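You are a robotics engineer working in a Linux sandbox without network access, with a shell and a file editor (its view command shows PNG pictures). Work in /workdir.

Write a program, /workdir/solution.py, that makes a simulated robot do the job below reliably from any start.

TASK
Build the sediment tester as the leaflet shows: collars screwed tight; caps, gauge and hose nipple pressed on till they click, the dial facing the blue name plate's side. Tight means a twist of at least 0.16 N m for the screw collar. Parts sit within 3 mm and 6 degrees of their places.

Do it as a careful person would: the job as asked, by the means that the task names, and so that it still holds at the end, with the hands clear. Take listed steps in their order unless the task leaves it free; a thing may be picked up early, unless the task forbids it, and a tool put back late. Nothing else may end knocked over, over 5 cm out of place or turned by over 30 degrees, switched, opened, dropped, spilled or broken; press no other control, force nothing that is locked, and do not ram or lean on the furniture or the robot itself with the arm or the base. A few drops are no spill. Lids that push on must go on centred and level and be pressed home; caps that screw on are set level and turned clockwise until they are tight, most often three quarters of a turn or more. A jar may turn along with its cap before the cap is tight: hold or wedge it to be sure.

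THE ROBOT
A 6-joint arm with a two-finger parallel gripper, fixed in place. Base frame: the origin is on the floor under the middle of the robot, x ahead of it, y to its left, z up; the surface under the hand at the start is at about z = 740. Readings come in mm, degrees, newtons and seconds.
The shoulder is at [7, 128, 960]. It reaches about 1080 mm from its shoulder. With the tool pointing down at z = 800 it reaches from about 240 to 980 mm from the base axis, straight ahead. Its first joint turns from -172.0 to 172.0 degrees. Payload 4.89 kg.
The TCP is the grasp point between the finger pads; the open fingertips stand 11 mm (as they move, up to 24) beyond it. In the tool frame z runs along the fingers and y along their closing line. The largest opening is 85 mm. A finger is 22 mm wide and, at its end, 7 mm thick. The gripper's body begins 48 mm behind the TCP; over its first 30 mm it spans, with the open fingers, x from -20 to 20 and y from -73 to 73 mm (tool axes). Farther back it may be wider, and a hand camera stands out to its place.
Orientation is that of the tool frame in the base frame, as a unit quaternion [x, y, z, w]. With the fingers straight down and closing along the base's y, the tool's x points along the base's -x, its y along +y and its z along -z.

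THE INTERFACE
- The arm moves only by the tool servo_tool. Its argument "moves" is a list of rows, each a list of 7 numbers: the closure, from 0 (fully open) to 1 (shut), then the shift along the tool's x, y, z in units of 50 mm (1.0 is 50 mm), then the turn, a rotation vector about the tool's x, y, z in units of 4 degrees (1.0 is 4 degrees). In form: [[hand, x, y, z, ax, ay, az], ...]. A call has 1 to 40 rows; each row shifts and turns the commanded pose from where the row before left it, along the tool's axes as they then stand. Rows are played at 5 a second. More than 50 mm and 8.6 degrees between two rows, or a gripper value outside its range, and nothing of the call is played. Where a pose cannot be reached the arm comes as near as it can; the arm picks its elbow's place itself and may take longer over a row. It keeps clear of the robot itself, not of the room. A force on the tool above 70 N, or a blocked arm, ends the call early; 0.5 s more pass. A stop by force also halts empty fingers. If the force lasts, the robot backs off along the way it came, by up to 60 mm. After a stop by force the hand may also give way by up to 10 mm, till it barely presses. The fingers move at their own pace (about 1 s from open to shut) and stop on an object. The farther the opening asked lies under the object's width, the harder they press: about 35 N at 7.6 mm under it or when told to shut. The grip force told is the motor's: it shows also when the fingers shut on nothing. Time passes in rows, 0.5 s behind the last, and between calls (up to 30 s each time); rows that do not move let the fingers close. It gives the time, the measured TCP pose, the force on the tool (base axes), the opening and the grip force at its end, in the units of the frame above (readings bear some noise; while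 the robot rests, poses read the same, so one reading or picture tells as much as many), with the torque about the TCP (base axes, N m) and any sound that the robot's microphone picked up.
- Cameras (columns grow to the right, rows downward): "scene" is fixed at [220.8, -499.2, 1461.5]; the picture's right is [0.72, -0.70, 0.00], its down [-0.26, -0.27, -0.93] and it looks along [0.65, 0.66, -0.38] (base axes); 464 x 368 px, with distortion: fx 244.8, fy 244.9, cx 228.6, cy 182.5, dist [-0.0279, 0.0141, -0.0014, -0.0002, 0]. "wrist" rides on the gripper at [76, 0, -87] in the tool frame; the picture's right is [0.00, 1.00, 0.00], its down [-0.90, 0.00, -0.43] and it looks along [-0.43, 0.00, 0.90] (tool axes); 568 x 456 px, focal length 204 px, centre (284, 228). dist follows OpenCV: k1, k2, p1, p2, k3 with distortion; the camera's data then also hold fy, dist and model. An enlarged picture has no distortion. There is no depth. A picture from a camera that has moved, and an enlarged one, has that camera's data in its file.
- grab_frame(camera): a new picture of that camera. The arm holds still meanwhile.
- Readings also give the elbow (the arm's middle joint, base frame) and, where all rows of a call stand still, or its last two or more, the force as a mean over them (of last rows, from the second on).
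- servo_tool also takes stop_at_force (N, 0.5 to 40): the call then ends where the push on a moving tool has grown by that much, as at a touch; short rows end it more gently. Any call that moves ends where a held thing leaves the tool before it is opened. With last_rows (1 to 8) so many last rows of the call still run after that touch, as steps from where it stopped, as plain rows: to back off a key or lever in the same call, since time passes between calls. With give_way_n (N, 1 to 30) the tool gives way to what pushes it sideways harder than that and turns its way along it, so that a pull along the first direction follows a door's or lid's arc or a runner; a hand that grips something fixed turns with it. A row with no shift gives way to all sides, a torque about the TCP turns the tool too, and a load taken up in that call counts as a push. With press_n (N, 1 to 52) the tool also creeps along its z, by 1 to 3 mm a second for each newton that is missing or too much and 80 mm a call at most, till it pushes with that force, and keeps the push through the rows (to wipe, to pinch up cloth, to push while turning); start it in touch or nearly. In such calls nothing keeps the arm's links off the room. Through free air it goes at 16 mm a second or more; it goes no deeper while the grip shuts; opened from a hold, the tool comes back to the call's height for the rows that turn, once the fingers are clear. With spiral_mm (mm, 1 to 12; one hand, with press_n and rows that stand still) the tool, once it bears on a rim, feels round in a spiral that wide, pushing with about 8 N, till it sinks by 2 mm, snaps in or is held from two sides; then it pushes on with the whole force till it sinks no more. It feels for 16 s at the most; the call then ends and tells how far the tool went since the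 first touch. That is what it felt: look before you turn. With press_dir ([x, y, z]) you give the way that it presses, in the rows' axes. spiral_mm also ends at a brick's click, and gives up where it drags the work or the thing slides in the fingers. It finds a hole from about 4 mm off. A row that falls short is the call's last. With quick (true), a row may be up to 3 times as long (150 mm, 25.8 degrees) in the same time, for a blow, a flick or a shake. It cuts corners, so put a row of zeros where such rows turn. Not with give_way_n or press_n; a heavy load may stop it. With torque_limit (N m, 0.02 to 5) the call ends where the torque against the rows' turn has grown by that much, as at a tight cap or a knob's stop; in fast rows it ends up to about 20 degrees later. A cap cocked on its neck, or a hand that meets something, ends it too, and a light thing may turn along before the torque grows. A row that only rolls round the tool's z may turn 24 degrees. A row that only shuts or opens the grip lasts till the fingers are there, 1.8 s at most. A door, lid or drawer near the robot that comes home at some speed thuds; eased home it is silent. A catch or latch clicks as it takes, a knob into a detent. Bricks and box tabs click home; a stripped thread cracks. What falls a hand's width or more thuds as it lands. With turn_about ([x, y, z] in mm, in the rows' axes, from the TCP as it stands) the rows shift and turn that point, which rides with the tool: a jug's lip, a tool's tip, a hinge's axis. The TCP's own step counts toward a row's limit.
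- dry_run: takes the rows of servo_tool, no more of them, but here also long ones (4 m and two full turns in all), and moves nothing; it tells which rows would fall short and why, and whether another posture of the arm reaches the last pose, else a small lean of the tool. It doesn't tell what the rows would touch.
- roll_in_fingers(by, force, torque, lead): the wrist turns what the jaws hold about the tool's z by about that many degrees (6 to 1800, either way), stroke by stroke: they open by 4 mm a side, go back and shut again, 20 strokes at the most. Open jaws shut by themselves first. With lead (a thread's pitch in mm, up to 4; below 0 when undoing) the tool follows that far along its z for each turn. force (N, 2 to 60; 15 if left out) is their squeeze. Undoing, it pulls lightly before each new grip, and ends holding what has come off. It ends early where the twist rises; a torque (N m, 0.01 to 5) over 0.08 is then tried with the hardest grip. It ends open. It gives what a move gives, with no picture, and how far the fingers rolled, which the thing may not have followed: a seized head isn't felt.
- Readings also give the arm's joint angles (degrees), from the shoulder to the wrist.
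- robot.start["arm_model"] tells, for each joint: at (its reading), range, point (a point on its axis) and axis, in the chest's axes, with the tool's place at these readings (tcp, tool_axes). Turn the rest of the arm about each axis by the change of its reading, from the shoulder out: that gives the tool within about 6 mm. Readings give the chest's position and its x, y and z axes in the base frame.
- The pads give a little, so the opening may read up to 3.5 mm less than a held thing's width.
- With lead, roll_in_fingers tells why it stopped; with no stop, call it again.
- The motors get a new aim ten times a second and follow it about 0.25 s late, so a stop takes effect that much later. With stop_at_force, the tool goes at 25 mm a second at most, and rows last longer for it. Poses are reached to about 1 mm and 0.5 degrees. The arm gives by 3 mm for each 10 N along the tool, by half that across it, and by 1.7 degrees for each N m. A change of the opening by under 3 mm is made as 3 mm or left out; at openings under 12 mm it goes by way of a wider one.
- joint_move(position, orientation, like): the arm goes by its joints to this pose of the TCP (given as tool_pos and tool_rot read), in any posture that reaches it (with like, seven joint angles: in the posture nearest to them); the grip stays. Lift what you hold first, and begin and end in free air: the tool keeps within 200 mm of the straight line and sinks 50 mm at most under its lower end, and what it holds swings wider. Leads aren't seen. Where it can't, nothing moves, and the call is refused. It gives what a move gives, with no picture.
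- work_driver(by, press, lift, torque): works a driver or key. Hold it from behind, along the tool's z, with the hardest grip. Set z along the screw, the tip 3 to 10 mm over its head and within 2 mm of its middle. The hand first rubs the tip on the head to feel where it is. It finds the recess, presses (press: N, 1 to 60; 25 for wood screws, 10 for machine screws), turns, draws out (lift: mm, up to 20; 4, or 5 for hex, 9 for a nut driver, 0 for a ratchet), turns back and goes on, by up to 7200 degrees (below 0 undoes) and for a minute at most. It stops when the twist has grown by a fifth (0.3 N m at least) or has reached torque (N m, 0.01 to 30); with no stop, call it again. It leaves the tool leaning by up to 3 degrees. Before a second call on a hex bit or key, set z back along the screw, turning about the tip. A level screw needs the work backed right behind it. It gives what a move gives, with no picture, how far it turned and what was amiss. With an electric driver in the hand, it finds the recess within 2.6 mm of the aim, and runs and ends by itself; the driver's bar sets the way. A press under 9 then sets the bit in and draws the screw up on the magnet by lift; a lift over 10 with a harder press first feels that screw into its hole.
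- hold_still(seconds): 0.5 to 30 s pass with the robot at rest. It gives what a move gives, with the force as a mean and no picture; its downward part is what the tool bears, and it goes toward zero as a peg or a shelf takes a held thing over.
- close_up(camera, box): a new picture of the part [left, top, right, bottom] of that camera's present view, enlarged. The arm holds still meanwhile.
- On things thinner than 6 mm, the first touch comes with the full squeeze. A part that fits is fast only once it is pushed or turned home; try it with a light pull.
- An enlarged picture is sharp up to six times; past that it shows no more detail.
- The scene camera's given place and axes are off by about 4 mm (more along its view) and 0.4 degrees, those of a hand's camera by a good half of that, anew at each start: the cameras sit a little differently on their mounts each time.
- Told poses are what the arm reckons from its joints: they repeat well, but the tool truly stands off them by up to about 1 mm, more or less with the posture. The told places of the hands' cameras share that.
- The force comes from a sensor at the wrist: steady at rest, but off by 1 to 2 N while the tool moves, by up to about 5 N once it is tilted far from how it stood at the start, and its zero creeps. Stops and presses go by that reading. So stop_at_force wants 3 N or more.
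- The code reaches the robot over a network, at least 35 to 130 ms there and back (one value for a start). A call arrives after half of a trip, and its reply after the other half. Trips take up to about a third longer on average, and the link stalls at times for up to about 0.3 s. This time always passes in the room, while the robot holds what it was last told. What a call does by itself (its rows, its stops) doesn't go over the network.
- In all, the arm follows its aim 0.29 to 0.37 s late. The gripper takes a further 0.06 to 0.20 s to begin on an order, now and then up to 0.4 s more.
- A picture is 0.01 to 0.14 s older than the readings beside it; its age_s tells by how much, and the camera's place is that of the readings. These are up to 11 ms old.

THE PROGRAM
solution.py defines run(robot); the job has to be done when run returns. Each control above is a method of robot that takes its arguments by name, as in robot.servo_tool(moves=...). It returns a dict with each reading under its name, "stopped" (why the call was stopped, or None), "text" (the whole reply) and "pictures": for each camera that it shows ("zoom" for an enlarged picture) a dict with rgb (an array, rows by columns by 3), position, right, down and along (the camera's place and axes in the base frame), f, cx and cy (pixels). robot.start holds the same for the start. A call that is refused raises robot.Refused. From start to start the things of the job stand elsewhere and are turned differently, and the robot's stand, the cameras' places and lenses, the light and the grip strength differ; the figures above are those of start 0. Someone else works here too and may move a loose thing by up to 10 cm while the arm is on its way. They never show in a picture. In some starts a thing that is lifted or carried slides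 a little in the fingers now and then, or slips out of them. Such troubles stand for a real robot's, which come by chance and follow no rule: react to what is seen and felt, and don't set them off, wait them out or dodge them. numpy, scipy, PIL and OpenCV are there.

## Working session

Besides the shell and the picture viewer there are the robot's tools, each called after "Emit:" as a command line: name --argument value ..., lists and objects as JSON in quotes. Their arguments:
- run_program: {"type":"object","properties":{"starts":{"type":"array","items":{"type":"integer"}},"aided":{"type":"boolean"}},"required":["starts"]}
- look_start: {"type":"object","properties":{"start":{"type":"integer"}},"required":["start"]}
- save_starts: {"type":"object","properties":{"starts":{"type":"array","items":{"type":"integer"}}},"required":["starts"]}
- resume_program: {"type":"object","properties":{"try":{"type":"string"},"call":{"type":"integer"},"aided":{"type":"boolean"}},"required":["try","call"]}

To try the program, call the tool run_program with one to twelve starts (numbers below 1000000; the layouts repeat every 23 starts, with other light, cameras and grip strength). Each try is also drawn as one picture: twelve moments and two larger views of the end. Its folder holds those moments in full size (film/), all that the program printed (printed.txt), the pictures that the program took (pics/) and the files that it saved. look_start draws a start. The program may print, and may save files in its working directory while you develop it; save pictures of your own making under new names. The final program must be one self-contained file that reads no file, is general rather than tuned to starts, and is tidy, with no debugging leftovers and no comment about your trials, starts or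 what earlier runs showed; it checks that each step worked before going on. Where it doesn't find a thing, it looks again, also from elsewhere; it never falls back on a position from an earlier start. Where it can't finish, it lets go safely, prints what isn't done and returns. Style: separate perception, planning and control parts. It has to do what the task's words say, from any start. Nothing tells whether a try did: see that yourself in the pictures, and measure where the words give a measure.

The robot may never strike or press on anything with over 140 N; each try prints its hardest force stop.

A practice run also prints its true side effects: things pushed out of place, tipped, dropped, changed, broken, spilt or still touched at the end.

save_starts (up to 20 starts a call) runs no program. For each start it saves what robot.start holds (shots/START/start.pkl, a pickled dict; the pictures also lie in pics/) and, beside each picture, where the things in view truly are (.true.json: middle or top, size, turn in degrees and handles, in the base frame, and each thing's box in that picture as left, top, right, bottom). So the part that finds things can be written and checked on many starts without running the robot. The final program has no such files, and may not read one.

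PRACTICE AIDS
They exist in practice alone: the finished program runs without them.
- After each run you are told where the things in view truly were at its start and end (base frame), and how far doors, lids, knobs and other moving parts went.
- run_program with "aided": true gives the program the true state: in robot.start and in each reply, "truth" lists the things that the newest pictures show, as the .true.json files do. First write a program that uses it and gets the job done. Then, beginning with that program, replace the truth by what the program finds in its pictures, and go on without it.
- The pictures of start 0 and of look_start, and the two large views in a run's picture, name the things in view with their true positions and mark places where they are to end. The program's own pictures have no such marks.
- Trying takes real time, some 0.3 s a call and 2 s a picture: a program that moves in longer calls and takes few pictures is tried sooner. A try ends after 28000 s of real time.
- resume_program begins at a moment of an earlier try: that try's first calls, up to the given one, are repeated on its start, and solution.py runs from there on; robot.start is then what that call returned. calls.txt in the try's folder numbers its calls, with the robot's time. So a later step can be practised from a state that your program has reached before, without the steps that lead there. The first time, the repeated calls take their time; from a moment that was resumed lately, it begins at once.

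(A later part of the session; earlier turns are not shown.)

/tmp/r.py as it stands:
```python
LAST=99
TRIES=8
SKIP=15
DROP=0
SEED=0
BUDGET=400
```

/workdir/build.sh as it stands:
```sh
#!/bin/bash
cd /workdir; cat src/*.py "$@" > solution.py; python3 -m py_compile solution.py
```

```bash
cd /workdir && cat src/10*.py
```

```text
# =============================================================================
# Part models
# =============================================================================

class Solid:
    """A body of revolution about z, given by its closed (radius, height) profile.

    rings are the profile corners that show as edges, walls the profile sides that show as outlines.
    """

    def __init__(self, profile, rings=(), walls=(), pose=None):
        self.profile = np.array(profile, float)
        self.rings, self.walls = rings, walls
        self.pose = np.eye(4) if pose is None else pose
        self.low = self.profile[:, 1].min()
        grid = np.round((self.profile - [0, self.low]) * 10).astype(np.int32) + [5, 5]
        section = np.zeros((grid[:, 1].max() + 6, grid[:, 0].max() + 6), np.uint8)
        cv2.fillPoly(section, [grid], 1)
        section[:, :6] = section[:, 6:7]
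        self.section = cv2.erode(section, np.ones((5, 5), np.uint8), borderType=cv2.BORDER_REPLICATE) > 0

    def moved(self, pose):
        solid = copy.copy(self)
        solid.pose = pose @ self.pose
        return solid

    def contains(self, points):
        local = carry(inverse(self.pose), points)
        col = (np.hypot(local[..., 0], local[..., 1]) * 10 + 5.5).astype(int)
        row = np.floor((local[..., 2] - self.low) * 10 + 5.5).astype(int)
        rows, cols = self.section.shape
        return self.section[np.clip(row, 0, rows - 1), np.minimum(col, cols - 1)]

    def edges(self, eye, spacing):
        """Points and tangents of the edges that may show from the eye."""
        eye = carry(inverse(self.pose), eye)
        points, tangents = [np.zeros((0, 3))], [np.zeros((0, 3))]
        for r, z in self.profile[list(self.rings)]:
            a = np.linspace(0, 2 * np.pi, max(12, int(2 * np.pi * r / spacing)), endpoint=False)
            points.append(np.column_stack([r * np.cos(a), r * np.sin(a), np.full_like(a, z)]))
            tangents.append(np.column_stack([-np.sin(a), np.cos(a), 0 * a]))
        for i in self.walls:
            (r0, z0), (r1, z1) = self.profile[i], self.profile[i + 1]
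            cosine = (r0 + (eye[2] - z0) * (r1 - r0) / (z1 - z0)) / max(np.hypot(*eye[:2]), 1e-6)
            if abs(cosine) >= 1:
                continue
            count = max(2, int(abs(z1 - z0) / spacing))
            share = ((np.arange(count) + 0.5) / count)[:, None]
            for sign in (-1, 1):
                out = heading(bearing(eye) + sign * np.degrees(np.arccos(cosine)))
                a, b = r0 * out + z0 * Z, r1 * out + z1 * Z
                points.append(a + share * (b - a))
                tangents.append(np.tile(unit(b - a), (count, 1)))
        return carry(self.pose, np.vstack(points)), np.vstack(tangents) @ self.pose[:3, :3].T

    def surface(self, spacing):
        """Points spread over the body's skin."""
        points = []
        for a, b in zip(self.profile[:-1], self.profile[1:]):
            for r, z in np.linspace(a, b, int(norm(b - a) / spacing) + 2)[:-1]:
                t = np.linspace(0, 2 * np.pi, 4 * int(np.pi * r / spacing / 2) + 4, endpoint=False)
                points.append(np.column_stack([r * np.cos(t), r * np.sin(t), np.full_like(t, z)]))
        return carry(self.pose, np.vstack(points))


class Model:
    """A rigid thing's looks: solids, straight edges, rings of dark dots as (radius, height), cores that only hide."""

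    def __init__(self, solids, lines=(), dots=(), cores=()):
        self.solids, self.cores, self.dots = list(solids), list(cores), np.array(dots, float).reshape(-1, 2)
        self.lines = [np.array(line, float) for line in lines]
        self.skin = np.vstack([s.surface(3.0) for s in self.solids] + self.lines)
        self.middle = (self.skin.min(0) + self.skin.max(0)) / 2
        self.span = 2 * float(np.linalg.norm(self.skin - self.middle, axis=1).max())

    def contains(self, points):
        inside = np.zeros(points.shape[:-1], bool)
        for solid in self.solids + self.cores:
            inside |= solid.contains(points)
        return inside

    def edges(self, eye, spacing):
        found = [s.edges(eye, spacing) for s in self.solids]
        for a, b in self.lines:
            count = max(2, int(norm(b - a) / spacing / 1.5))
            share = ((np.arange(count) + 0.5) / count)[:, None]
            found.append((a + share * (b - a), np.tile(unit(b - a), (count, 1))))
        return np.vstack([f[0] for f in found]), np.vstack([f[1] for f in found])


def rectangle(x0, x1, y0, y1, z):
    corners = [(x0, y0, z), (x1, y0, z), (x1, y1, z), (x0, y1, z)]
    return [(corners[i], corners[(i + 1) % 4]) for i in range(4)]


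class Block:
    """The room that something takes up: a box, or a cylinder about z, given by its half sizes."""

    def __init__(self, pose, half, is_round=False):
        self.pose, self.half, self.is_round = pose, np.array(half, float), is_round
        self.to_local = inverse(pose)
        self.extent = np.abs(pose[:3, :3]) @ (self.half[[0, 0, 1]] if is_round else self.half)

    def moved(self, pose):
        return Block(pose @ self.pose, self.half, self.is_round)

    def distance(self, points):
        local = np.abs(carry(self.to_local, points))
        if self.is_round:
            local = np.stack([np.hypot(local[..., 0], local[..., 1]), local[..., 2]], -1)
        over = local - self.half
        return np.linalg.norm(np.maximum(over, 0), axis=-1) + np.minimum(over.max(-1), 0)

    def contains(self, points):
        return self.distance(points) < -0.4

    def corners(self):
        if self.is_round:
            foot = [self.half[0] * heading(a) for a in range(0, 360, 15)]
        else:
            foot = [self.half * (x, y, 0) for x in (-1, 1) for y in (-1, 1)]
        return carry(self.pose, [point + side * self.half[-1] * Z for point in foot for side in (-1, 1)])


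def cylinder(radius, z0, z1, pose=np.eye(4)):
    return Block(pose @ frame((0, 0, (z0 + z1) / 2)), (radius, (z1 - z0) / 2), True)


def box(length, width, z0, z1, x=0.0):
    return Block(frame((x, 0, (z0 + z1) / 2)), (length / 2, width / 2, (z1 - z0) / 2))


class Grip:
    """Where the jaws can close on a part: across a centre, on two lines of contact of some half length.

    bites tell how far the fingertips may go beyond the centre; cost ranks the grips of one part.
    """

    def __init__(self, centre, closing, width, line, half, bites, cost=0.0):
        self.centre, self.closing, self.width = np.array(centre, float), closing, width
        self.line, self.half, self.bites, self.cost = line, half, bites, cost

    def tools(self):
        """The tool's poses in the part's frame, with their costs."""
        for side, pitch in itertools.product((1, -1), np.arange(0, 360, 7.5)):
            axes = with_axis(self.centre, side * self.closing, Z) @ turn(Z, pitch) @ turn(X, 90)
            contact = np.linspace(-self.half, self.half, 21)[:, None] * (self.line @ axes[:3, :3])
            for (rank, bite), offset in itertools.product(enumerate(self.bites), (0, -5, 5)):
                on_pad = (np.abs(contact[:, 0] - offset) < 10) & (contact[:, 2] < bite - 1.5) & (contact[:, 2] > bite - 36)
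                overlap = 2 * self.half * on_pad.mean()
                if overlap >= min(3.0, 1.9 * self.half):
                    yield (axes @ frame((offset, 0, bite - fingertip(self.width))),
                           self.cost + 8 / min(overlap, 20) + 0.1 * rank + 0.15 * abs(offset))


class Nip:
    """A grip for a thin disc on a flat top. The fingers' ends are bevelled, so they lean and catch it with a corner.

    The corners stop just short of the top; the last of that way is gone by feel.
    """

    def __init__(self, width):
        self.width = width

    def tools(self):
        for side, (lean, cost) in itertools.product((1, -1), ((48, 5), (42, 8), (54, 5), (35, 11))):
            yield tool_down(2 * Z, 0, side * lean) @ frame((-11 * side, 0, -fingertip(self.width))), cost


class Face:
    """A round, flat face of a part that is either plain or has dark marks on it; the pose's z points out of it."""

    def __init__(self, pose, radius, marked):
        grid = np.mgrid[-radius:radius:1.1, -radius:radius:1.1, 0:1].reshape(3, -1).T
        self.points, self.normal, self.marked = carry(pose, grid[np.linalg.norm(grid, axis=1) < radius]), pose[:3, 2], marked


HUES = ("green", "blue", "amber")


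class Kind:
    """A kind of thing: its looks, the room it takes, its grips and the ways it comes to rest.

    tilts are the angles (about its x) at which it lies on a flat top, perch is its height in its place on a board.
    """

    def __init__(self, name, model, blocks, colour=None, count=1, grips=(), tilts=(), perch=None, faces=(), is_round=True):
        self.name, self.model, self.blocks, self.colour, self.count = name, model, blocks, colour, count
        self.grips, self.perch, self.faces, self.is_round = grips, perch, faces, is_round
        self.hue, self.top = colour if colour in HUES else None, float(model.skin[:, 2].max())
        self.rests = [self.set_down(turn(X, tilt)) for tilt in tilts]
        self.spins = np.array([turn(Z, a) for a in range(0, 360, 15 if is_round else 360)])

    def set_down(self, pose):
        """The pose, raised or lowered till the thing's lowest point is at height 0."""
        return shifted(pose, -carry(pose, self.model.skin)[:, 2].min() * Z)


def board(name, length, width):
    top, foot = (rectangle(-length / 2, length / 2, -width / 2, width / 2, z) for z in (BOARD_TOP, 0))
    block = box(length, width, 0, BOARD_TOP)
    return Kind(name, Model([], top + foot, cores=[block]), [block], is_round=False)


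# Each part has z along its axis, pointing up once it is fitted. Its origin is the middle
# of the face that it is fitted by, or of the shoulder above its stem.
SUPPORT = Kind(
    "pad support",
    Model([Solid([(0, -14), (4.5, -14), (6, -12.5), (6, 0), (19, 0), (19, 10.4), (17.1, 10.4), (16.3, 9.2), (16.3, 8.9),
                  (0, 8.9)], rings=(1, 4, 5, 6), walls=(2, 4))], dots=[(3.4 * ring, 8.9) for ring in range(5)]),
    [cylinder(19, 0, 10.4), cylinder(6, -14, 0)], "grey", 3, tilts=(0, 44, 90, 180), perch=0,
    faces=[Face(frame(8.9 * Z), 13, True)],
    grips=[Grip((0, 0, 5.2), Y, 38, Z, 5.2, (6, 3, 1))])
PAD = Kind(
    "cotton pad", Model([Solid([(0, 0), (15.95, 0), (15.95, 2), (0, 2)], rings=(1, 2))]),
    [cylinder(16, 0, 2)], "white", 3, tilts=(0,), perch=10, faces=[Face(frame(2 * Z), 13, False)],
    grips=[Grip((0, 0, 1), Y, 32, Z, 1, (3.5,)), Nip(32)])
FUNNEL = Kind(
    "filter funnel",
    Model([Solid([(19.6, 0), (22, 0), (22, 9), (16.5, 9), (16.5, 75), (14.4, 75), (14.4, 5), (19.6, 5)],
                 rings=(1, 2, 4, 5), walls=(1, 3))]),
    [cylinder(22, 0, 9), cylinder(16.5, 9, 75)], "amber", 3, tilts=(0, 94.8, 180),
    grips=[Grip((0, 0, 54), Y, 33, Z, 20, (12, 7)), Grip((0, 0, 38), Y, 33, Z, 20, (9, 4), 0.5)])
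COLLAR = Kind(
    "screw collar",
    Model([Solid([(22.6, 0), (27.8, 0), (27.8, 26.5), (27, 27.5), (17.25, 27.5), (17.25, 24.5), (22.6, 24.5)],
                 rings=(0, 1, 3, 4), walls=(1,))]),
    [cylinder(27.8, 0, 27.5)], "blue", 3, tilts=(0, 90, 180),
    grips=[Grip((0, 0, 17), Y, 55.5, Z, 10, (7, 3, -1, -3))])
CAP = Kind(
    "dust cap",
    Model([Solid([(17, 0), (20, 0), (20, 11), (19, 12), (0, 12), (0, 8), (17, 8)], rings=(0, 1, 2, 3), walls=(1,))]),
    [cylinder(20, 0, 12)], "green", 3, tilts=(0, 90, 180),
    grips=[Grip((0, 0, 6), Y, 40, Z, 5, (6, 3, 0))])
NIPPLE = Kind(
    "hose nipple",
    Model([Solid([(0, -10.4), (2.6, -10.4), (4, -8.9), (4, 0), (9, 0), (9, 13.9), (5.6, 13.9), (4, 20.9), (5.6, 20.9),
                  (4, 27.9), (5.6, 27.9), (4, 34.8), (0, 34.8)], rings=(1, 4, 5, 8, 10, 11), walls=(2, 4, 6, 8, 10))]),
    [cylinder(9, 0, 14), cylinder(4, -11, 0), cylinder(5.6, 14, 35)], "white", tilts=(90,),
    grips=[Grip((0, 0, 7), Y, 18, Z, 7, (6, 4, 2)), Grip((0, 0, 29), Y, 11.2, Z, 4, (5,), 4)]
    + [Grip((0, 0, 12), carry(turn(Y, skew), Z), 45.5, Y, 3, (6,), 4 + abs(skew) / 5) for skew in (0, -12, 12, -24, 24)])
# The gauge's dial looks along its -y.
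DIAL = frame((0, 0, 31.7)) @ turn(X, 90)
NUT = [7.5 * heading(30 + 60 * i) for i in range(6)]
CASE = Solid([(0, -9), (18.8, -9), (19.8, -8.2), (19.8, 8.2), (18.8, 9), (0, 9)], rings=(2, 3), walls=(2,), pose=DIAL)
STEM = Model([Solid([(0, -11), (2.8, -11), (4, -9.8), (4, 0), (6.5, 0), (6.5, 13), (0, 13)], rings=(1,), walls=(2,))],
             [(c, c + 12 * Z) for c in NUT] + [(NUT[i - 1], NUT[i]) for i in range(6)], cores=[CASE])
GAUGE_BODY = Model([CASE])
GAUGE = Kind(
    "vacuum gauge", Model([CASE] + STEM.solids, STEM.lines),
    [cylinder(20, -9, 9, DIAL), cylinder(8, 0, 12), cylinder(4, -11, 0)], "grey", tilts=(90, -90), is_round=False,
    faces=[Face(DIAL @ frame(9 * Z), 15, True), Face(DIAL @ turn(X, 180) @ frame(9 * Z), 15, False)],
    grips=[Grip(DIAL[:3, 3], carry(turn(Y, a), X), 40, Y, 7.5, (6, 4, 2)) for a in range(0, 360, 15)]
    + [Grip(DIAL[:3, 3], side * Y, 18, Z, 15, (8,)) for side in (-1, 1)]
    + [Grip((0, 0, 5), X, 14, Z, 5, (6, 4), 3), Grip((0, 0, 20.3), Z, 62.6, Y, 3, (6,), 5)])
PARTS = (SUPPORT, PAD, FUNNEL, COLLAR, CAP, GAUGE, NIPPLE)

BENCH_HEIGHT, BOARD_TOP = 740.0, 20.0
PAD_BOARD, FUNNEL_BOARD = board("pad board", 218, 210), board("funnel board", 250, 210)
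PEDESTAL = Kind("pedestal", Model([Solid([(0, -10), (9, -10), (9, 0), (0, 0)])]), [cylinder(9, -10, 0)])
# The funnel board has two empty holes on the side that faces the robot; they take the gauge's and the nipple's stems.
HOLE = Kind("hole", Model([Solid([(0, -15), (9, -15), (9, 0), (4.6, 0), (4.6, -12), (0, -12)], rings=(3,))]), [])
HOLES = [frame((x, -72.3, BOARD_TOP)) for x in (-50, 40)]

# The manifold has its origin on the bench, x toward the pump port and the name plate on the -y side.
STATIONS = [frame((x, 0, 80)) for x in (0, -90, 90)]
PORTS = {GAUGE: frame((-158, 0, 58)), NIPPLE: frame((158, 0, 58))}
PLATE_TOP = 8.0
BOSS_PROFILE = [(0, -30), (9, -30), (9, -22), (22, -18), (22, -2), (20.5, 0), (7.8, 0), (6.7, -1.05), (6.7, -15), (0, -15)]
PORT_PROFILE = [(0, -15), (9.5, -15), (9.5, 0), (5.5, 0), (4.5, -1.1), (4.5, -12), (0, -12)]
BOSS = Kind("station", Model([Solid(BOSS_PROFILE, rings=(4, 5, 6, 7))]), [])
PORT = Kind("port", Model([Solid(PORT_PROFILE, rings=(2, 3, 4))]), [])
PIPE = cylinder(14, -178, 178, frame((0, 0, 34)) @ turn(Y, 90))
MANIFOLD = Kind(
    "manifold",
    Model([Solid(BOSS_PROFILE, rings=(4, 7), pose=pose) for pose in STATIONS]
          + [Solid(PORT_PROFILE, rings=(2, 4), pose=pose) for pose in PORTS.values()],
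          rectangle(-180, 180, -45, 45, PLATE_TOP), cores=[PIPE]),
    [box(360, 90, 0, PLATE_TOP), PIPE] + [box(14, 36, 0, 36, x) for x in (-135, 135)]
    + [cylinder(22, -40, 0, pose) for pose in STATIONS] + [cylinder(9.5, -20, 0, pose) for pose in PORTS.values()],
    is_round=False)
NAME_PLATE = np.array([(x, y, PLATE_TOP) for x in range(-90, 91, 4) for y in (-39, -35, -31)], float)
BOARDS = (PAD_BOARD, FUNNEL_BOARD)
FIXTURES = (*BOARDS, MANIFOLD)


class Thing:
    """Something on the bench, where it was last seen. seat is the place in the tester that it has taken.

    A propped part does not lie in one of its kind's rests; a trusted one has been found twice at the same place.
    """

    def __init__(self, kind, pose, propped=False):
        self.kind, self.pose, self.seat = kind, pose, None
        self.propped, self.trusted = propped, False

    @property
    def middle(self):
        return carry(self.pose, self.kind.model.middle)

    @property
    def top(self):
        return carry(self.pose, self.kind.top * Z)

    @property
    def tilt(self):
        return angle_between(self.pose[:3, 2], Z)

    @property
    def blocks(self):
        return [block.moved(self.pose) for block in self.kind.blocks]


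class Fitting:
    """How a kind of part goes in. It sits on a base, at a height over that one's origin.

    Measured up from there: where it clears the base and where the close fit begins.
    """

    def __init__(self, base, height, clear, entry):
        self.base, self.height, self.clear, self.entry = base, height, clear, entry


# In the leaflet's order. A pad is let go where the fingertips meet the support's rim; a collar, on top of its thread.
FITTINGS = {SUPPORT: Fitting(BOSS, 0, 14, 14), PAD: Fitting(SUPPORT, 8.9, 1, 1), FUNNEL: Fitting(SUPPORT, 5.3, 5.5, 5.5),
            COLLAR: Fitting(FUNNEL, -7.3, 82.5, 58), CAP: Fitting(FUNNEL, 66.7, 8.3, 8.3),
            GAUGE: Fitting(PORT, 0, 11, 11), NIPPLE: Fitting(PORT, 0, 11, 11)}
PUSH_FITS, PAD_DROP = (CAP, GAUGE, NIPPLE), 6.5


class Seat:
    """A place for one part. stack holds, by kind, the station, port or hole and what has been put on it."""

    def __init__(self, kind, stack):
        self.kind, self.stack, self.fitting = kind, stack, Fitting(HOLE, 0, 11, 11) if HOLE in stack else FITTINGS[kind]
        self.done, self.tries = False, 0

    @property
    def part(self):
        return self.stack.get(self.kind)

    @property
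    def site(self):
        return next(iter(self.stack.values()))

    @property
    def base(self):
        return self.stack[self.fitting.base]

    @property
    def pose(self):
        return placed(self.site.pose, self.base.top + (self.fitting.height - self.base.kind.top) * Z)

    @property
    def release(self):
        """The pose in which the part is let go."""
        return shifted(self.pose, PAD_DROP * (self.kind is PAD) * Z)

    @property
    def is_ready(self):
        return self.part is None and self.fitting.base in self.stack

    def holds(self, thing):
        """Whether a part sits in this seat well enough to be fastened there."""
        axis = (self.site if self.kind is COLLAR else self).pose[:2, 3]
        return (thing.kind is self.kind and norm(thing.pose[:2, 3] - axis) < 3 and thing.tilt < 6
                and abs(thing.pose[2, 3] - self.pose[2, 3]) < 4 + 4 * (self.kind is COLLAR)
                and (self.kind.is_round or angle_between(thing.pose[:3, 0], self.pose[:3, 0]) < 32))

    def fill(self, thing):
        self.stack[self.kind], thing.seat = thing, self

    def vacate(self):
        self.stack.pop(self.kind).seat, self.done = None, False


def seats_on(manifold):
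    """All seats in the order in which they are filled."""
    stations = [{BOSS: Thing(BOSS, manifold.pose @ pose)} for pose in STATIONS]
    ports = {kind: [{PORT: Thing(PORT, manifold.pose @ pose)}] for kind, pose in PORTS.items()}
    return [Seat(kind, stack) for kind in FITTINGS for stack in ports.get(kind, stations)]
```

```bash
cd /workdir && cat dev/mk.py dev/debug.py dev/lg.sh; ls runs | tail -30
```

```text
"""mk.py [RUN FIRST] [last=N]: builds a dev solution.py, resuming from a saved seat"""
import sys,glob,base64,pickle,subprocess
a=[x for x in sys.argv[1:] if '=' not in x]; o=dict(x.split('=') for x in sys.argv[1:] if '=' in x)
t='LAST=%s\nTRIES=%s\nSKIP=%s\nDROP=%s\nSEED=%s\nBUDGET=%s\n'%(o.get('last',99),o.get('tries',99),o.get('skip',0),o.get('drop',0),o.get('seed',0),o.get('budget',400))
if a:
    d=glob.glob('/workdir/runs/%s*'%a[0])[0]; raw=open(d+'/s%s.pkl'%a[1].zfill(2),'rb').read()
    t+='STATE=%r\n'%base64.b64encode(raw); print('resume',d,'call',pickle.loads(raw)['calls'])
open('/tmp/r.py','w').write(t+(open(o['extra']).read() if 'extra' in o else ''))
subprocess.run(['/workdir/build.sh','dev/debug.py','/tmp/r.py'])


# ---- development hooks ----
import pickle, os, builtins, time, base64, traceback
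_log = open('log.txt', 'a')
np.set_printoptions(precision=2, suppress=True, linewidth=170)
def log(*a):
    builtins.print(*a, file=_log); _log.flush()
def print(*a):
    builtins.print('#%d' % _calls[0], *a); log('PRINT', *a)
_KEYS = ('t','tool_pos','tool_rot','wrist_force','wrist_torque','grip_width','finger_force','joint angles','elbow',"joints allow a turn about the tool's z of",'chest position','chest axes','mean force')
_calls = [0]; _views = [0]; _cur = {}
_note = Arm.note
def _n(self, r):
    _note(self, r)
    extra = [l.replace('; the commanded pose is now the measured one', '')[:110] for l in r['text'].split('\n') if l.split(':')[0] not in _KEYS]
    log('   #%d t%.0f' % (_calls[0], r['t']), self.position, 'F', np.round(self.force, 1), 'Tw %.2f' % self.twist, 'w', r['grip_width'], r['finger_force'], *extra)
    return r
Arm.note = _n
_view = Camera.view
def _v(self, *a, **k):
    v = _view(self, *a, **k); _views[0] += 1; v.id = _views[0]
    os.makedirs('v', exist_ok=True)
    pickle.dump(dict(png=cv2.imencode('.png', v.rgb)[1], pose=v.pose, f=v.f, c=v.centre + .5, tool=v.tool, w=v.opening, error=self.error, call=_calls[0]), open('v/%03d.pkl' % v.id, 'wb'))
    log('   view', v.id)
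    return v
Camera.view = _v
class Spy:
    def __init__(s, r): s._r = r; s.start = r.start
    def __getattr__(s, n):
        f = getattr(s._r, n)
        if n in ('Refused',): return f
        def g(**k):
            _calls[0] += 1
            if _calls[0] - _cur.get('call', 0) > BUDGET: raise KeyError('too many calls, stop for development')
            return f(**k)
        return g
def brief(t):
    if t is None: return None
    return '%s %s tilt %.0f dir %.0f' % (t.kind.name, np.round(t.middle, 1), t.tilt, bearing(t.pose[:3, 2] if t.tilt > 5 else t.pose[:3, 0]))
def _rec(view, **k):
    with open('v/%03d.rec' % view.id, 'ab') as f: pickle.dump(k, f)
def _bl(blockers):
    names = {id(k.model): k.name for k in PARTS + FIXTURES + (BOSS, PORT, PEDESTAL, HOLE)}
    return [(names[id(m)], p) for m, p in blockers]
def _things(scene): return [(t.kind.name, t.pose, t.seat is not None) for t in scene.things]
def _ready(scene): return [(s.kind.name, s.pose) for s in scene.seats if s.is_ready]
def _finds(F): return ' | '.join('%.2f %s%s' % (m, 'P ' * t.propped, brief(t)) for m, t in F[:2])
_identify = identify
def identify(view, ray, kinds, scene, propped=False):
    t0 = time.process_time(); F = _identify(view, ray, kinds, scene, propped)
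    log('IDENT v%d' % view.id, 'P' * propped, ray_at(ray, 760)[:2].round(), _finds(F), '%.0fs' % (time.process_time() - t0))
    m, t = F[0] if F else (0, None)
    _rec(view, f='identify', ray=ray, kinds=[k.name for k in kinds], propped=propped, merit=m, kind=t and t.kind.name, pose=t and t.pose, things=_things(scene), ready=_ready(scene), grey=scene.grey, bench=scene.bench)
    return F
_cc = cross_check
def cross_check(things, first, second, scene):
    F = sorted(_cc(things, first, second, scene), key=lambda f: -f[0]); log('CROSS v%d v%d' % (first.id, second.id), len(things), _finds(F))
    for v in (first, second) if F else (): _rec(v, f='cross', merit=F[0][0], kind=F[0][1].kind.name, pose=F[0][1].pose)
    return F
_search = Surveyor.search
def _se(self, view, changed=False):
    log('SEARCH v%d' % view.id, view.at_height(view.size / 2, 760)[:2].round(), [k.name[-6:] for k in self.scene.missing()])
    _rec(view, f='search', kind=None, things=_things(self.scene), grey=self.scene.grey, bench=self.scene.bench, changed=np.packbits(changed) if changed is not False else None)
    _search(self, view, changed)
Surveyor.search = _se
_mf = Scene.move_fixture
def _m(self, fixture, pose): log('MOVED', fixture.kind.name, (pose - fixture.pose)[:3, 3], rotation_between(fixture.pose, pose)); _mf(self, fixture, pose)
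Scene.move_fixture = _m
_lose = Surveyor.lose
def _lo(self, thing): log('LOSE', brief(thing)); _lose(self, thing)
Surveyor.lose = _lo
_ff = find_fixture
def find_fixture(view, kind, bench):
    t, m = _ff(view, kind, bench); log('FIX v%d' % view.id, kind.name, brief(t), '%.2f' % m); return t, m
_ce = camera_error
def camera_error(views, model, pose):
    e, p, m = _ce(views, model, pose); log('CAL', len(views), e[:3, 3], rotation_between(np.eye(4), e), p[:3, 3], m); return e, p, m
_fs = find_standing
def find_standing(views, thing, blockers, reach, sway=0.5, company=()):
    p, m = _fs(views, thing, blockers, reach, sway, company); k = dict(company=company)
    log('STAND v%d' % views[-1].id, thing.kind.name, p[:3, 3], 'd', p[:3, 3] - thing.pose[:3, 3], 'axis', np.degrees(p[:2, 2]).round(1), 'yaw %.1f m %.2f' % (bearing(p[:3, 0]), m))
    for v in views[-1:]: _rec(v, f='stand', kind=thing.kind.name, guess=thing.pose, pose=p, merit=m, near=_bl(blockers), reach=reach, company=_bl(blockers_of(k.get('company', ()))), views=[w.id for w in views])
    return p, m
_fh = find_in_hand
def find_in_hand(view, kind, held):
    h, m = _fh(view, kind, held)
    log('HAND v%d' % view.id, kind.name, h[:3, 3], 'd', h[:3, 3] - held[:3, 3], 'rot', (held[:3, :3] @ rotation_between(held, h)).round(1), 'm %.2f' % m)
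    _rec(view, f='hand', kind=kind.name, held=held, pose=view.tool @ h, merit=m)
    return h, m
_sight = Surveyor.sight
def _s(self, thing):
    old = thing.pose; _lk.clear()
    try: _sight(self, thing)
    finally:
        log('SIGHT v%d' % _views[0], brief(thing), 'd', thing.pose[:3, 3] - old[:3, 3], 'rot %.1f' % norm(rotation_between(old, thing.pose)), 'm %.2f' % (_lk[0][0] if _lk else -1))
        if _lk: _rec(_lk[0][1], f='sight', kind=thing.kind.name, guess=old, pose=_lk[0][2], merit=_lk[0][0], near=_bl(blockers_of(self.scene.near(thing.middle, [thing]))), grey=self.scene.grey)
Surveyor.sight = _s
_likeness = likeness; _lk = []
def likeness(view, thing, *a):
    m = _likeness(view, thing, *a)
    if not _lk: _lk.append((m, view, thing.pose))
    return m
_insp = Assembler.inspect
def _i(self, seat):
    _lk.clear(); part = seat.part
    try: _insp(self, seat)
    finally: log('INSPECT', part.kind.name, 'off', part.pose[:3, 3] - seat.pose[:3, 3], 'tilt %.1f m %.2f' % (part.tilt, _lk[0][0] if _lk else -1))
Assembler.inspect = _i
_nt = Planner.next_transfer
def _t(self, seat):
    t0 = time.process_time(); p = _nt(self, seat)
    d = lambda st: 'lean %.0f roll %.0f open %.0f c %.1f' % (angle_between(st.tool[:3, 2], -Z), self.linkage.roll(st.tool), st.opening, st.cost)
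    log('PLAN %.1fs' % (time.process_time() - t0), *([brief(p.thing), 'seat' if p.places.final else 'hole' if p.places.seat else 'park', p.held[:3, 3].round(), p.held[:3, 2].round(1), '|', d(p.take), '|', d(p.leave)] if p else ['NONE']))
    return p
Planner.next_transfer = _t
_lower = Handler.lower
def _l(self, goal, *a):
    ok = _lower(self, goal, *a); log('LOWER', ok, carry(self.arm.pose, self.pilot.held[:3, 3]) - goal[:3, 3], 'F', self.arm.force); return ok
Handler.lower = _l
KINDS = {k.name: k for k in PARTS + FIXTURES + (BOSS, PORT, PEDESTAL, HOLE)}
def dump(a, name):
    sc = a.scene; idx = lambda s: a.scene.seats.index(s) if s else None
    pickle.dump(dict(bench=sc.bench, grey=sc.grey, bare=sc.bare.astype(np.float32), things=[(t.kind.name, t.pose, idx(t.seat)) for t in sc.things], flags=[(t.propped, t.trusted) for t in sc.things],
                     done=[s.done for s in sc.seats], upsets=a.surveyor.upsets, wary=a.surveyor.wary, tried=a.planner.tried,
                     blanks=[(cv2.imencode('.jpg', v.rgb)[1], v.pose, v.f, v.centre + .5, v.tool, p) for v, p in a.surveyor.blanks],
                     sites=[next(iter(s.stack.values())).pose for s in a.scene.seats], error=a.camera.error, mount=a.camera.mount, sightings=a.camera.sightings,
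                     aim=a.arm.aim, closure=a.arm.closure, calls=_calls[0], views=_views[0], link=a.pilot.linkage.__dict__, cam=(a.camera.f, a.camera.centre, a.camera.size)), open(name + '.pkl', 'wb'))
_fin = Assembler.finish
def _fi(self):
    if self.scene.seats: dump(self, 'end')
    _fin(self)
Assembler.finish = _fi
_fill = Assembler.fill
def _f(self, seat):
    i = self.scene.seats.index(seat)
    dump(self, 's%02d' % i if seat.tries == 1 else 's%02d%02d' % (i, seat.tries))
    _cur['call'] = _calls[0]
    log('SEAT', i, seat.kind.name, 'try', seat.tries, 'call', _calls[0], time.strftime('%H:%M:%S'), 'cpu %.0f' % time.process_time())
    if i >= LAST or seat.tries > TRIES: raise KeyError('stop for development')
    _fill(self, seat)
Assembler.fill = _f
FIRST, LAST, TRIES, STATE, BUDGET, SKIP, DROP, SEED = 0, 99, 99, None, 400, 0, 0, 0
_prep = Assembler.prepare
def _p(self):
    _prep(self)
    for seat in self.scene.seats[:SKIP]:
        t = Thing(seat.kind, shifted(seat.pose, -5.9 * Z * (seat.kind is COLLAR))); self.scene.things.append(t); seat.fill(t); seat.done = True
Assembler.prepare = _p
_take, _follow, _drop = Handler.take, Arm.follow, {}
def _tk(self, transfer):
    _drop.clear()
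    if DROP:
        rng = np.random.default_rng([SEED, _calls[0], int(abs(transfer.take.tool[0, 3]) * 100)])
        n = _cur.setdefault('drops', {}).get(id(transfer.places.seat or self.scene.open_seats[0]), 0)
        if rng.random() < DROP * 0.5 ** n: _drop.update(share=rng.random(), lift=rng.random() < 0.25, pilot=self.pilot, key=id(transfer.places.seat or self.scene.open_seats[0]))
    return _take(self, transfer)
Handler.take = _tk
def _fo(self, path, step=40.0, swing=7.5, rest=1, **o):
    if _drop and _drop['pilot'].carried is not None and (_drop['lift'] or step == 40):
        rows = self.rows_along(path, step, swing)[:36]; k = int(_drop['share'] * len(rows)); rows = rows[:k + 2]
        _cur['drops'][_drop['key']] = _cur['drops'].get(_drop['key'], 0) + 1; _drop.clear()
        wide = max(0, 1 - (self.opening + 5) / 85)
        self.robot.servo_tool(moves=[[self.closure if i < k else wide] + r[1:] for i, (r, _) in enumerate(rows)] + [[wide] + [0.] * 6] * 2)
        self.note(self.robot.servo_tool(moves=[[self.closure] + [0.] * 6] * 2)); self.aim = self.pose.copy(); log('FORCED DROP'); return False
    return _follow(self, path, step, swing, rest, **o)
Arm.follow = _fo
_run = run
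def run(robot):
    t0 = time.time(); spy = Spy(robot)
    if STATE:
        d = pickle.loads(base64.b64decode(STATE)); _calls[0], _views[0] = d['calls'], d['views']; _cur['call'] = _calls[0]
        Linkage.__init__ = lambda s, start: s.__dict__.update(d['link'])
        def cam(s, robot, arm):
            s.robot, s.arm, s.error, s.mount, s.sightings = robot, arm, d['error'], d['mount'], d['sightings']; s.f, s.centre, s.size = d['cam']
        Camera.__init__ = cam
        if 'tool_pos' not in spy.start: spy.start = spy.hold_still(seconds=.5)
        def prepare(a):
            sc = a.scene; sc.bench, sc.grey, sc.bare = d['bench'], d['grey'], d['bare'].astype(float)
            sc.things = [Thing(KINDS[n], p) for n, p, _ in d['things']]
            a.scene.seats = seats_on(sc.of(MANIFOLD)[0]); a.arm.aim, a.arm.closure = d['aim'], d['closure']
            for s, p in zip(a.scene.seats, d['sites']): next(iter(s.stack.values())).pose = p
            for t, (_, _, i) in zip(sc.things, d['things']):
                if i is not None: a.scene.seats[i].fill(t)
            for s in sc.seats: s.done = s.part is not None
            for s, done in zip(sc.seats, d.get('done', ())): s.done = done
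            for t, f in zip(sc.things, d.get('flags', ())): t.propped, t.trusted = f
            for s in sc.seats:
                items = sorted(s.stack.items(), key=lambda kv: ([BOSS, PORT] + list(FITTINGS)).index(kv[0])); s.stack.clear(); s.stack.update(items)
            a.surveyor.upsets, a.surveyor.wary, a.planner.tried = d.get('upsets', []), d.get('wary', False), d.get('tried', [])
            a.surveyor.blanks = [(View(cv2.imdecode(j, 1), pose, f, *c, tool), p) for j, pose, f, c, tool, p in d.get('blanks', ())]
        Assembler.prepare = prepare
    try: _run(spy)
    except Exception as e: print(e if 'for development' in str(e) else traceback.format_exc()[-900:])
    print('views', _views[0], 'real %.0f cpu %.0f' % (time.time() - t0, time.process_time()))
#!/bin/bash
# lg.sh RUN [from call] [to call] [all]: the log, without routine moves unless "all"
f=$(ls -d /workdir/runs/$1* | head -1)/log.txt
awk -v a=${2:-0} -v b=${3:-99999} -v all=$4 '/^   #/{n=substr($1,2)+0} n>=a&&n<=b{ if (all!="" || $0 !~ /^   / || $0 ~ /stopped|heard|reach/) print }' $f | grep -v '^   view' | sed 's/the force on the tool changed by as much as was asked.*/FORCE/; s/  */ /g; s/\[ /[/g; s/ \]/]/g' | cut -c1-${W:-150}
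040_start0
041_start1
041_start2
041_start3
041_start4
041_start5
041_start6
041_start7
041_start8
042_start1
043_start10
043_start11
043_start12
043_start13
043_start14
043_start15
043_start16
043_start17
043_start18
043_start19
043_start20
043_start9
044_start1
044_start15
044_start19
044_start3
044_start4
044_start5
044_start8
044_start9
```

```bash
cd /workdir && cat src/40*.py
```

```text
# =============================================================================
# Planning
# =============================================================================

class Linkage:
    """The arm's shape: a swivel, two long links in one plane and a wrist that is set off from that plane."""

    ROLL_LIMIT, LEAN_LIMIT = 168.0, 62.0

    def __init__(self, start):
        model = start["arm_model"]
        base, shoulder, _, elbow, knuckle, bend, flange = np.array(model["point"], float)
        side, bend_axis = np.array(model["axis"], float)[[1, 5]]
        wrist = bend + bend_axis * ((flange - bend) @ bend_axis)
        self.base = base + start["chest position"]
        self.reach = norm(np.cross(elbow - shoulder, side)) + norm(np.cross(knuckle - elbow, side)) - 9
        self.offset, self.link, self.hand = (bend - base) @ side, norm(wrist - bend), norm(model["tcp"] - wrist)

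    def posture(self, tools):
        """For tool poses: the last joint's roll, the span of the long links, and the middles of the wrist's housings."""
        x, z = tools[..., :3, 0], tools[..., :3, 2]
        wrist = tools[..., :3, 3] - self.hand * z
        dx, dy, _ = np.moveaxis(wrist - self.base, -1, 0)
        swivel = np.arctan2(dy, dx) - np.arcsin(self.offset / np.maximum(np.hypot(dx, dy), self.offset))
        side = np.stack([-np.sin(swivel), np.cos(swivel), 0 * swivel], -1)
        back = unit(np.cross(side, z))
        knuckle = wrist + self.link * back
        forearm_end = knuckle - self.offset * side
        roll = np.degrees(np.arctan2((np.cross(back, x) * z).sum(-1), (back * x).sum(-1)))
        return roll, np.linalg.norm(forearm_end - self.base, axis=-1), np.stack([knuckle, forearm_end], -2)

    def roll(self, tool):
        return float(self.posture(tool)[0])

    def rolled(self, tool, roll):
        """The tool, turned about its z till the last joint has this angle."""
        return tool @ turn(Z, roll - self.roll(tool))

    def within_reach(self, tool):
        """The tool, drawn in toward the base as far as the arm needs."""
        for _ in range(4):
            excess = self.posture(tool)[1] - self.reach
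            if excess > 0:
                tool = shifted(tool, 1.1 * excess * unit(flat(self.base - tool[:3, 3])))
        return tool

    def strain(self, tools):
        """How awkward tool poses are for the arm; infinite where it cannot take them."""
        roll, span, _ = self.posture(tools)
        lean = np.degrees(np.arccos(np.clip(-tools[..., 2, 2], -1, 1)))
        cost = (lean / 28) ** 2 + 0.5 * (roll / self.ROLL_LIMIT) ** 2 + (np.maximum(span - self.reach + 40, 0) / 28) ** 2
        able = (span < self.reach) & (span > 0.3 * self.reach) & (np.abs(roll) < self.ROLL_LIMIT) & (lean < self.LEAN_LIMIT)
        return np.where(able, cost, np.inf)


class Room:
    """What the hand has to keep clear of: the bench, the things on it, and whatever stands beyond them.

    Beyond the ground between the robot and what has been seen, the hand keeps inside a bowl that widens upward.
    """

    CELL, CELLS, FAR = 6.0, 440, 30.0
    BOWL_SLOPE, BOWL_DEPTH, HOUSING = 0.55, 290.0, 62.0

    def __init__(self, linkage, scene, without=None):
        self.linkage, self.bench = linkage, scene.bench
        self.blocks = [block for thing in scene.things if thing is not without for block in thing.blocks]
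        ground = np.zeros((self.CELLS, self.CELLS), np.uint8)
        patches = [(carry(thing.pose, thing.kind.model.skin), 15 if thing.kind in FIXTURES or thing.seat else 45)
                   for thing in scene.things]
        for points, margin in patches + [(point, 55) for point in scene.bare]:
            hull = cv2.convexHull(self.cells(np.vstack([points, linkage.base])))
            cv2.fillConvexPoly(ground, hull, 1)
            cv2.polylines(ground, [hull], True, 1, int(2 * margin / self.CELL))
        ground = cv2.morphologyEx(ground, cv2.MORPH_CLOSE, cv2.getStructuringElement(cv2.MORPH_ELLIPSE, (21, 21)))
        beyond = np.minimum(cv2.distanceTransform(1 - ground, cv2.DIST_L2, 5), self.CELLS) * self.CELL
        self.bowl = np.minimum(beyond / self.BOWL_SLOPE, self.BOWL_DEPTH) + scene.bench

    def cells(self, points):
        return np.clip(np.round(points[..., :2] / self.CELL) + self.CELLS // 2, 0, self.CELLS - 1).astype(np.int32)

    def gaps(self, points, floor, far):
        """The least distance to a floor or a thing for each set of points (sets by points by 3), up to far."""
        gaps = np.minimum((points[..., 2] - floor).min(1), far)
        low, high = points.min((0, 1)), points.max((0, 1))
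        for block in self.blocks:
            middle, size = block.pose[:3, 3], block.extent + far
            if (middle + size > low).all() and (middle - size < high).all():
                near = np.nonzero((np.abs(points - middle) < size).all(-1))
                np.minimum.at(gaps, near[0], block.distance(points[near]))
        return gaps

    def clearance(self, tools, opening, load=None, spacing=4.0):
        """The least distance to anything for each tool pose; load are the tool-frame points of what is held."""
        tools = np.asarray(tools)
        skin = hand_skin(int(round(opening)), spacing)
        skin = skin if load is None else np.vstack([skin, load])
        points = skin @ tools[:, :3, :3].transpose(0, 2, 1) + tools[:, None, :3, 3]
        cells = self.cells(points)
        housings = self.gaps(self.linkage.posture(tools)[2], self.bench, self.FAR + self.HOUSING) - self.HOUSING
        return np.minimum(self.gaps(points, self.bowl[cells[..., 1], cells[..., 0]], self.FAR), housings)

    def route(self, start, goal, opening, load=None):
        """Poses that lead from start to goal, over whatever lies between."""
        linkage = self.linkage
        rolls = linkage.roll(start), linkage.roll(goal)
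        count = int(max(norm(goal[:3, 3] - start[:3, 3]) / 40, abs(rolls[1] - rolls[0]) / 7.5,
                        norm(rotation_between(start, goal)) / 7.5)) + 1
        polar = np.array([(bearing(p), norm(p[:2]), p[2]) for p in (start[:3, 3] - linkage.base, goal[:3, 3] - linkage.base)])
        line = []
        for share in np.linspace(0, 1, count + 1):
            angle, radius, height = (1 - share, share) @ polar
            tool = with_axis(linkage.base + radius * heading(angle) + height * Z, (1 - share) * start[:3, 2] + share * goal[:3, 2])
            line.append(linkage.rolled(tool, np.interp(share, (0, 1), rolls)))
        ends = self.clearance([start, goal], opening, load, 8.0)
        best, best_slack = None, -np.inf
        for height in np.arange(min(start[2, 3], goal[2, 3]), self.bench + self.BOWL_DEPTH + 80, 20):
            raised = [linkage.within_reach(shifted(pose, max(height - pose[2, 3], 0) * Z)) for pose in line]
            path = [start] + raised + [goal]
            checks = np.array([a + share * (b - a) for a, b in zip(path, path[1:])
                               for share in np.linspace(0, 1, int(norm(b[:3, 3] - a[:3, 3]) / 20) + 2)[1:]])
            wanted = np.full(len(checks), 22.0)
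            for end, gap in zip((start, goal), ends):
                turned = np.linalg.norm(checks[:, :3, :3] - end[:3, :3], axis=(1, 2))
                away = np.linalg.norm(checks[:, :2, 3] - end[:2, 3], axis=1) + 50 * turned
                wanted = np.minimum(wanted, min(gap, 10) - 1 + 0.6 * away)
            slack = (self.clearance(checks, opening, load, 8.0) - wanted).min()
            if slack > best_slack:
                best, best_slack = path, slack
            if slack >= 0:
                break
        return [b for a, b in zip(best, best[1:]) if np.abs(b - a).max() > 1e-3] or [goal]

    def hidden(self, eyes, point):
        """For each eye, the share of a small level patch round the point that things hide from it."""
        patch = point + 14 * np.array([heading(a) for a in range(0, 360, 60)])
        lines = patch[:, None] + np.arange(20, 150, 8)[:, None] * unit(eyes[:, None] - patch)[:, :, None]
        return (self.gaps(np.concatenate(lines), self.bench, 1.0) < 0).reshape(len(eyes), -1).mean(1)

    def viewpoint(self, tools, costs, point, near, besides=None):
        """Of the tool poses, the free one that sees a point best and is handiest coming from the pose near; or None.

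        besides is an eye that has seen the point already, and is kept away from.
        """
        eyes, linkage = tools[:, :3, 3] + tools[:, :3, :3] @ EYE, self.linkage
        costs = costs + linkage.strain(tools) + np.abs(linkage.posture(tools)[0] - linkage.roll(near)) / 60
        costs += 12 * self.hidden(eyes, point)
        if besides is not None:
            costs += [max(35 - angle_between(eye - point, besides - point), 0) / 3 for eye in eyes]
        for index in np.argsort(costs):
            if np.isfinite(costs[index]) and self.clearance(tools[[index]], 85, spacing=8.0)[0] > 15:
                return tools[index]
        return None


class Holds:
    """The ways to hold a kind of part: its poses in the tool frame, with the grips and costs of these holds."""

    def __init__(self, kind):
        self.kind = kind
        self.grips, tools, costs = zip(*((grip, *tool) for grip in kind.grips for tool in grip.tools()))
        self.inverses, self.poses, self.costs = np.array(tools), np.linalg.inv(tools), np.array(costs)
        if kind is GAUGE:
            # Only its stem shows how a gauge lies in the fingers, so holds that hide it from the camera cost more.
            eyes = self.inverses[:, :3, 3] + self.inverses[:, :3, :3] @ EYE
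            self.costs += 2 * CASE.contains(np.linspace(-3 * Z, eyes, 50)).any(0)

    def fits_hand(self, index):
        """Whether the part stays off all but the finger pads."""
        skin = carry(self.inverses[index], hand_skin(int(round(self.grips[index].width)) + 3, 4.0))
        return all(block.distance(skin).min() > 0.3 for block in self.kind.blocks)


holds_of = functools.lru_cache(maxsize=None)(Holds)


class Places:
    """Poses in which a part may be left, with their costs. It comes down into them from rise mm above.

    seat is the seat that they lie at, if any; final tells whether the part is to stay there.
    """

    def __init__(self, poses, costs, rise, seat=None, final=False):
        self.poses, self.costs, self.rise, self.seat, self.final = np.array(poses), np.array(costs, float), rise, seat, final


class Stop:
    """A tool pose at which a part is taken or left, with the opening to use there and its cost."""

    def __init__(self, tool, opening, cost):
        self.tool, self.opening, self.cost = tool, opening, cost


class Transfer:
    """A plan to move a thing: its pose in the tool frame, the grip, and the stops where it is taken and left."""

    def __init__(self, thing, places, held, grip, take, leave, cost):
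        self.thing, self.places, self.held, self.grip = thing, places, held, grip
        self.take, self.leave, self.cost = take, leave, cost


STAND_OFF, LIFT, HOVER = 50.0, 25.0, 14.0


def backed(tool, distance=STAND_OFF):
    return tool @ frame((0, 0, -distance))


def stop_costs(linkage, tools, rise):
    """How awkward tool poses are, with the way up from them; a camera below the hand sees badly."""
    strain = np.maximum(linkage.strain(tools), linkage.strain(tools + frame(rise * Z) - np.eye(4)))
    return strain + 4 * np.maximum(-tools[..., 2, 0], 0)


def best_stop(room, tools, costs, width, rise, ceiling):
    """The cheapest of the tool poses where the open hand can come and go and the shut one can rise."""
    order = [i for i in np.argsort(costs) if costs[i] < ceiling]
    best, tries = None, 6
    for index, rough in zip(order, room.clearance(tools[order], width + 4, spacing=12.0) if order else []):
        tool = tools[index]
        if rough < 0.8 or costs[index] + 3 / min(rough, 10) >= ceiling or not tries:
            continue
        tries -= best is not None
        shut = room.clearance([shifted(tool, up * Z) for up in (0, rise / 3, 2 * rise / 3, rise)], width).min()
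        for play in (14, 9, 5) if shut > 0.8 else ():
            gap = min(shut, room.clearance([backed(tool, back) for back in (0, 15, 32, STAND_OFF)], width + play).min())
            cost = costs[index] + 3 / min(gap, 10) + 5 / play if gap > 0.8 else np.inf
            if cost < ceiling:
                best, ceiling = Stop(tool, width + play, cost), cost
            if gap >= min(shut, 10):
                break
    return best


def plan_leave(room, held, width, places, ceiling=40.0):
    """The cheapest stop at which a part that is held so can be left in one of the places; or None."""
    tools = places.poses @ inverse(held)
    return best_stop(room, tools, stop_costs(room.linkage, tools, places.rise) + places.costs, width, places.rise, ceiling)


def plan_transfer(room, thing, places, tried, ceiling):
    """The cheapest way to bring a thing into one of the places, shunning tool poses that were tried; or None."""
    holds, linkage = holds_of(thing.kind), room.linkage
    starts = thing.pose @ thing.kind.spins
    steep = -np.cos(np.radians(linkage.LEAN_LIMIT))
    usable = np.nonzero(((starts[:, 2, :3] @ holds.inverses[:, :3, 2].T).min(0) < steep)
                        & ((places.poses[:, 2, :3] @ holds.inverses[:, :3, 2].T).min(0) < steep))[0]
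    takes = starts @ holds.inverses[usable, None]
    take_costs = stop_costs(linkage, takes, LIFT)
    for tool in tried:
        if norm(tool[:3, 3] - thing.middle) < 60:
            take_costs += 2 * (np.linalg.norm((takes - tool) * [20, 20, 20, 1], axis=(2, 3)) < 12)
    leave_costs = (stop_costs(linkage, places.poses @ holds.inverses[usable, None], places.rise) + places.costs).min(1)
    least = 3 / 10 + 5 / 14
    bounds = holds.costs[usable] + take_costs.min(1) + leave_costs + 2 * least
    best, tries = None, 12
    for i in np.argsort(bounds):
        index, width = usable[i], holds.grips[usable[i]].width
        if bounds[i] >= ceiling - 0.3 or not tries:
            break
        left = ceiling - holds.costs[index]
        take = best_stop(room, takes[i], take_costs[i], width, LIFT, left - leave_costs[i] - least)
        if take and holds.fits_hand(index):
            tries -= best is not None
            leave = plan_leave(room, holds.poses[index], width, places, left - take.cost)
            if leave:
                ceiling = holds.costs[index] + take.cost + leave.cost
                best = Transfer(thing, places, holds.poses[index], holds.grips[index], take, leave, ceiling)
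    return best


class Planner:
    """Chooses the next move toward filling a seat."""

    EASY, HARD = 13.0, 26.0

    def __init__(self, scene, linkage):
        self.scene, self.linkage, self.tried = scene, linkage, []

    def room(self, without=None):
        return Room(self.linkage, self.scene, without)

    @staticmethod
    def seat_places(seat):
        """The seat itself; a gauge may go in somewhat askew, as it is turned true before it is pressed home."""
        angles = np.array([0, -10, 10, -20, 20]) if seat.kind is GAUGE else np.arange(0, 360, 15)
        costs = np.abs(angles) / 10 * (seat.kind is GAUGE)
        return Places([seat.release @ turn(Z, angle) for angle in angles], costs, seat.fitting.clear + HOVER, seat, True)

    @staticmethod
    def holder_places(holder):
        angles = np.arange(0, 360, 15)
        return Places([holder.pose @ turn(Z, angle) for angle in angles], 0 * angles, holder.fitting.clear + HOVER, holder)

    def bench_places(self, thing, most_tilt):
        """Free spots of the bench, with the part as upright as it will lie and its head toward the robot."""
        scene, base = self.scene, self.linkage.base
        rests = [rest for rest in thing.kind.rests if angle_between(rest[:3, 2], Z) < most_tilt]
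        others = [block for other in scene.things if other is not thing for block in other.blocks]
        spots = np.array([(x, y, scene.bench) for x, y, _ in scene.bare]).reshape(-1, 3)
        gaps = np.min([block.distance(spots + 10 * Z) for block in others], 0)
        costs = (np.linalg.norm(spots - thing.middle, axis=1) / 200 + np.abs(np.linalg.norm(spots - base, axis=1) - 650) / 100
                 + 150 / np.clip(gaps, 1, 150))
        chosen = []
        for i in np.argsort(costs):
            if len(chosen) < 3 and gaps[i] > 60 and norm(spots[i] - thing.middle) > 30 and all(norm(spots[i] - spots[j]) > 70 for j in chosen):
                chosen.append(i)
        poses, pose_costs = [], []
        for i, rest, yaw in itertools.product(chosen, rests, range(0, 360, 20)):
            pose = turn(Z, yaw) @ rest
            pose = shifted(pose, spots[i] - flat(carry(pose, thing.kind.model.middle)))
            cost = costs[i] - costs[chosen[0]] + angle_between(pose[:3, 2], Z) / 30 + 2 * pose[:3, 2] @ unit(flat(spots[i] - base))
            poses += list(pose @ thing.kind.spins[::2])
            pose_costs += [cost + 2] * len(thing.kind.spins[::2])
        return Places(poses, pose_costs, LIFT) if poses else None

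    def options(self, seat, thing):
        """The places that a part may be brought to, best first, each with the most that the move may cost."""
        yield self.seat_places(seat), self.EASY + seat.tries
        for holder in self.scene.holders(seat.kind)[::(-1) ** seat.tries]:
            yield thing.tilt > 30 and self.holder_places(holder), self.HARD
        yield self.seat_places(seat), self.HARD
        yield self.bench_places(thing, thing.tilt - 30), self.HARD
        yield self.bench_places(thing, thing.tilt + 30), self.HARD

    def next_transfer(self, seat):
        """A move of a loose part into the seat, or else to where it can be taken better; or None."""
        loose = sorted(self.scene.loose(seat.kind), key=lambda thing: norm(thing.middle - seat.pose[:3, 3]))
        for stage in zip(*(self.options(seat, thing) for thing in loose)):
            for thing, (places, ceiling) in zip(loose, stage):
                transfer = places and plan_transfer(self.room(thing), thing, places, self.tried, ceiling)
                if transfer:
                    return transfer
        return None
```

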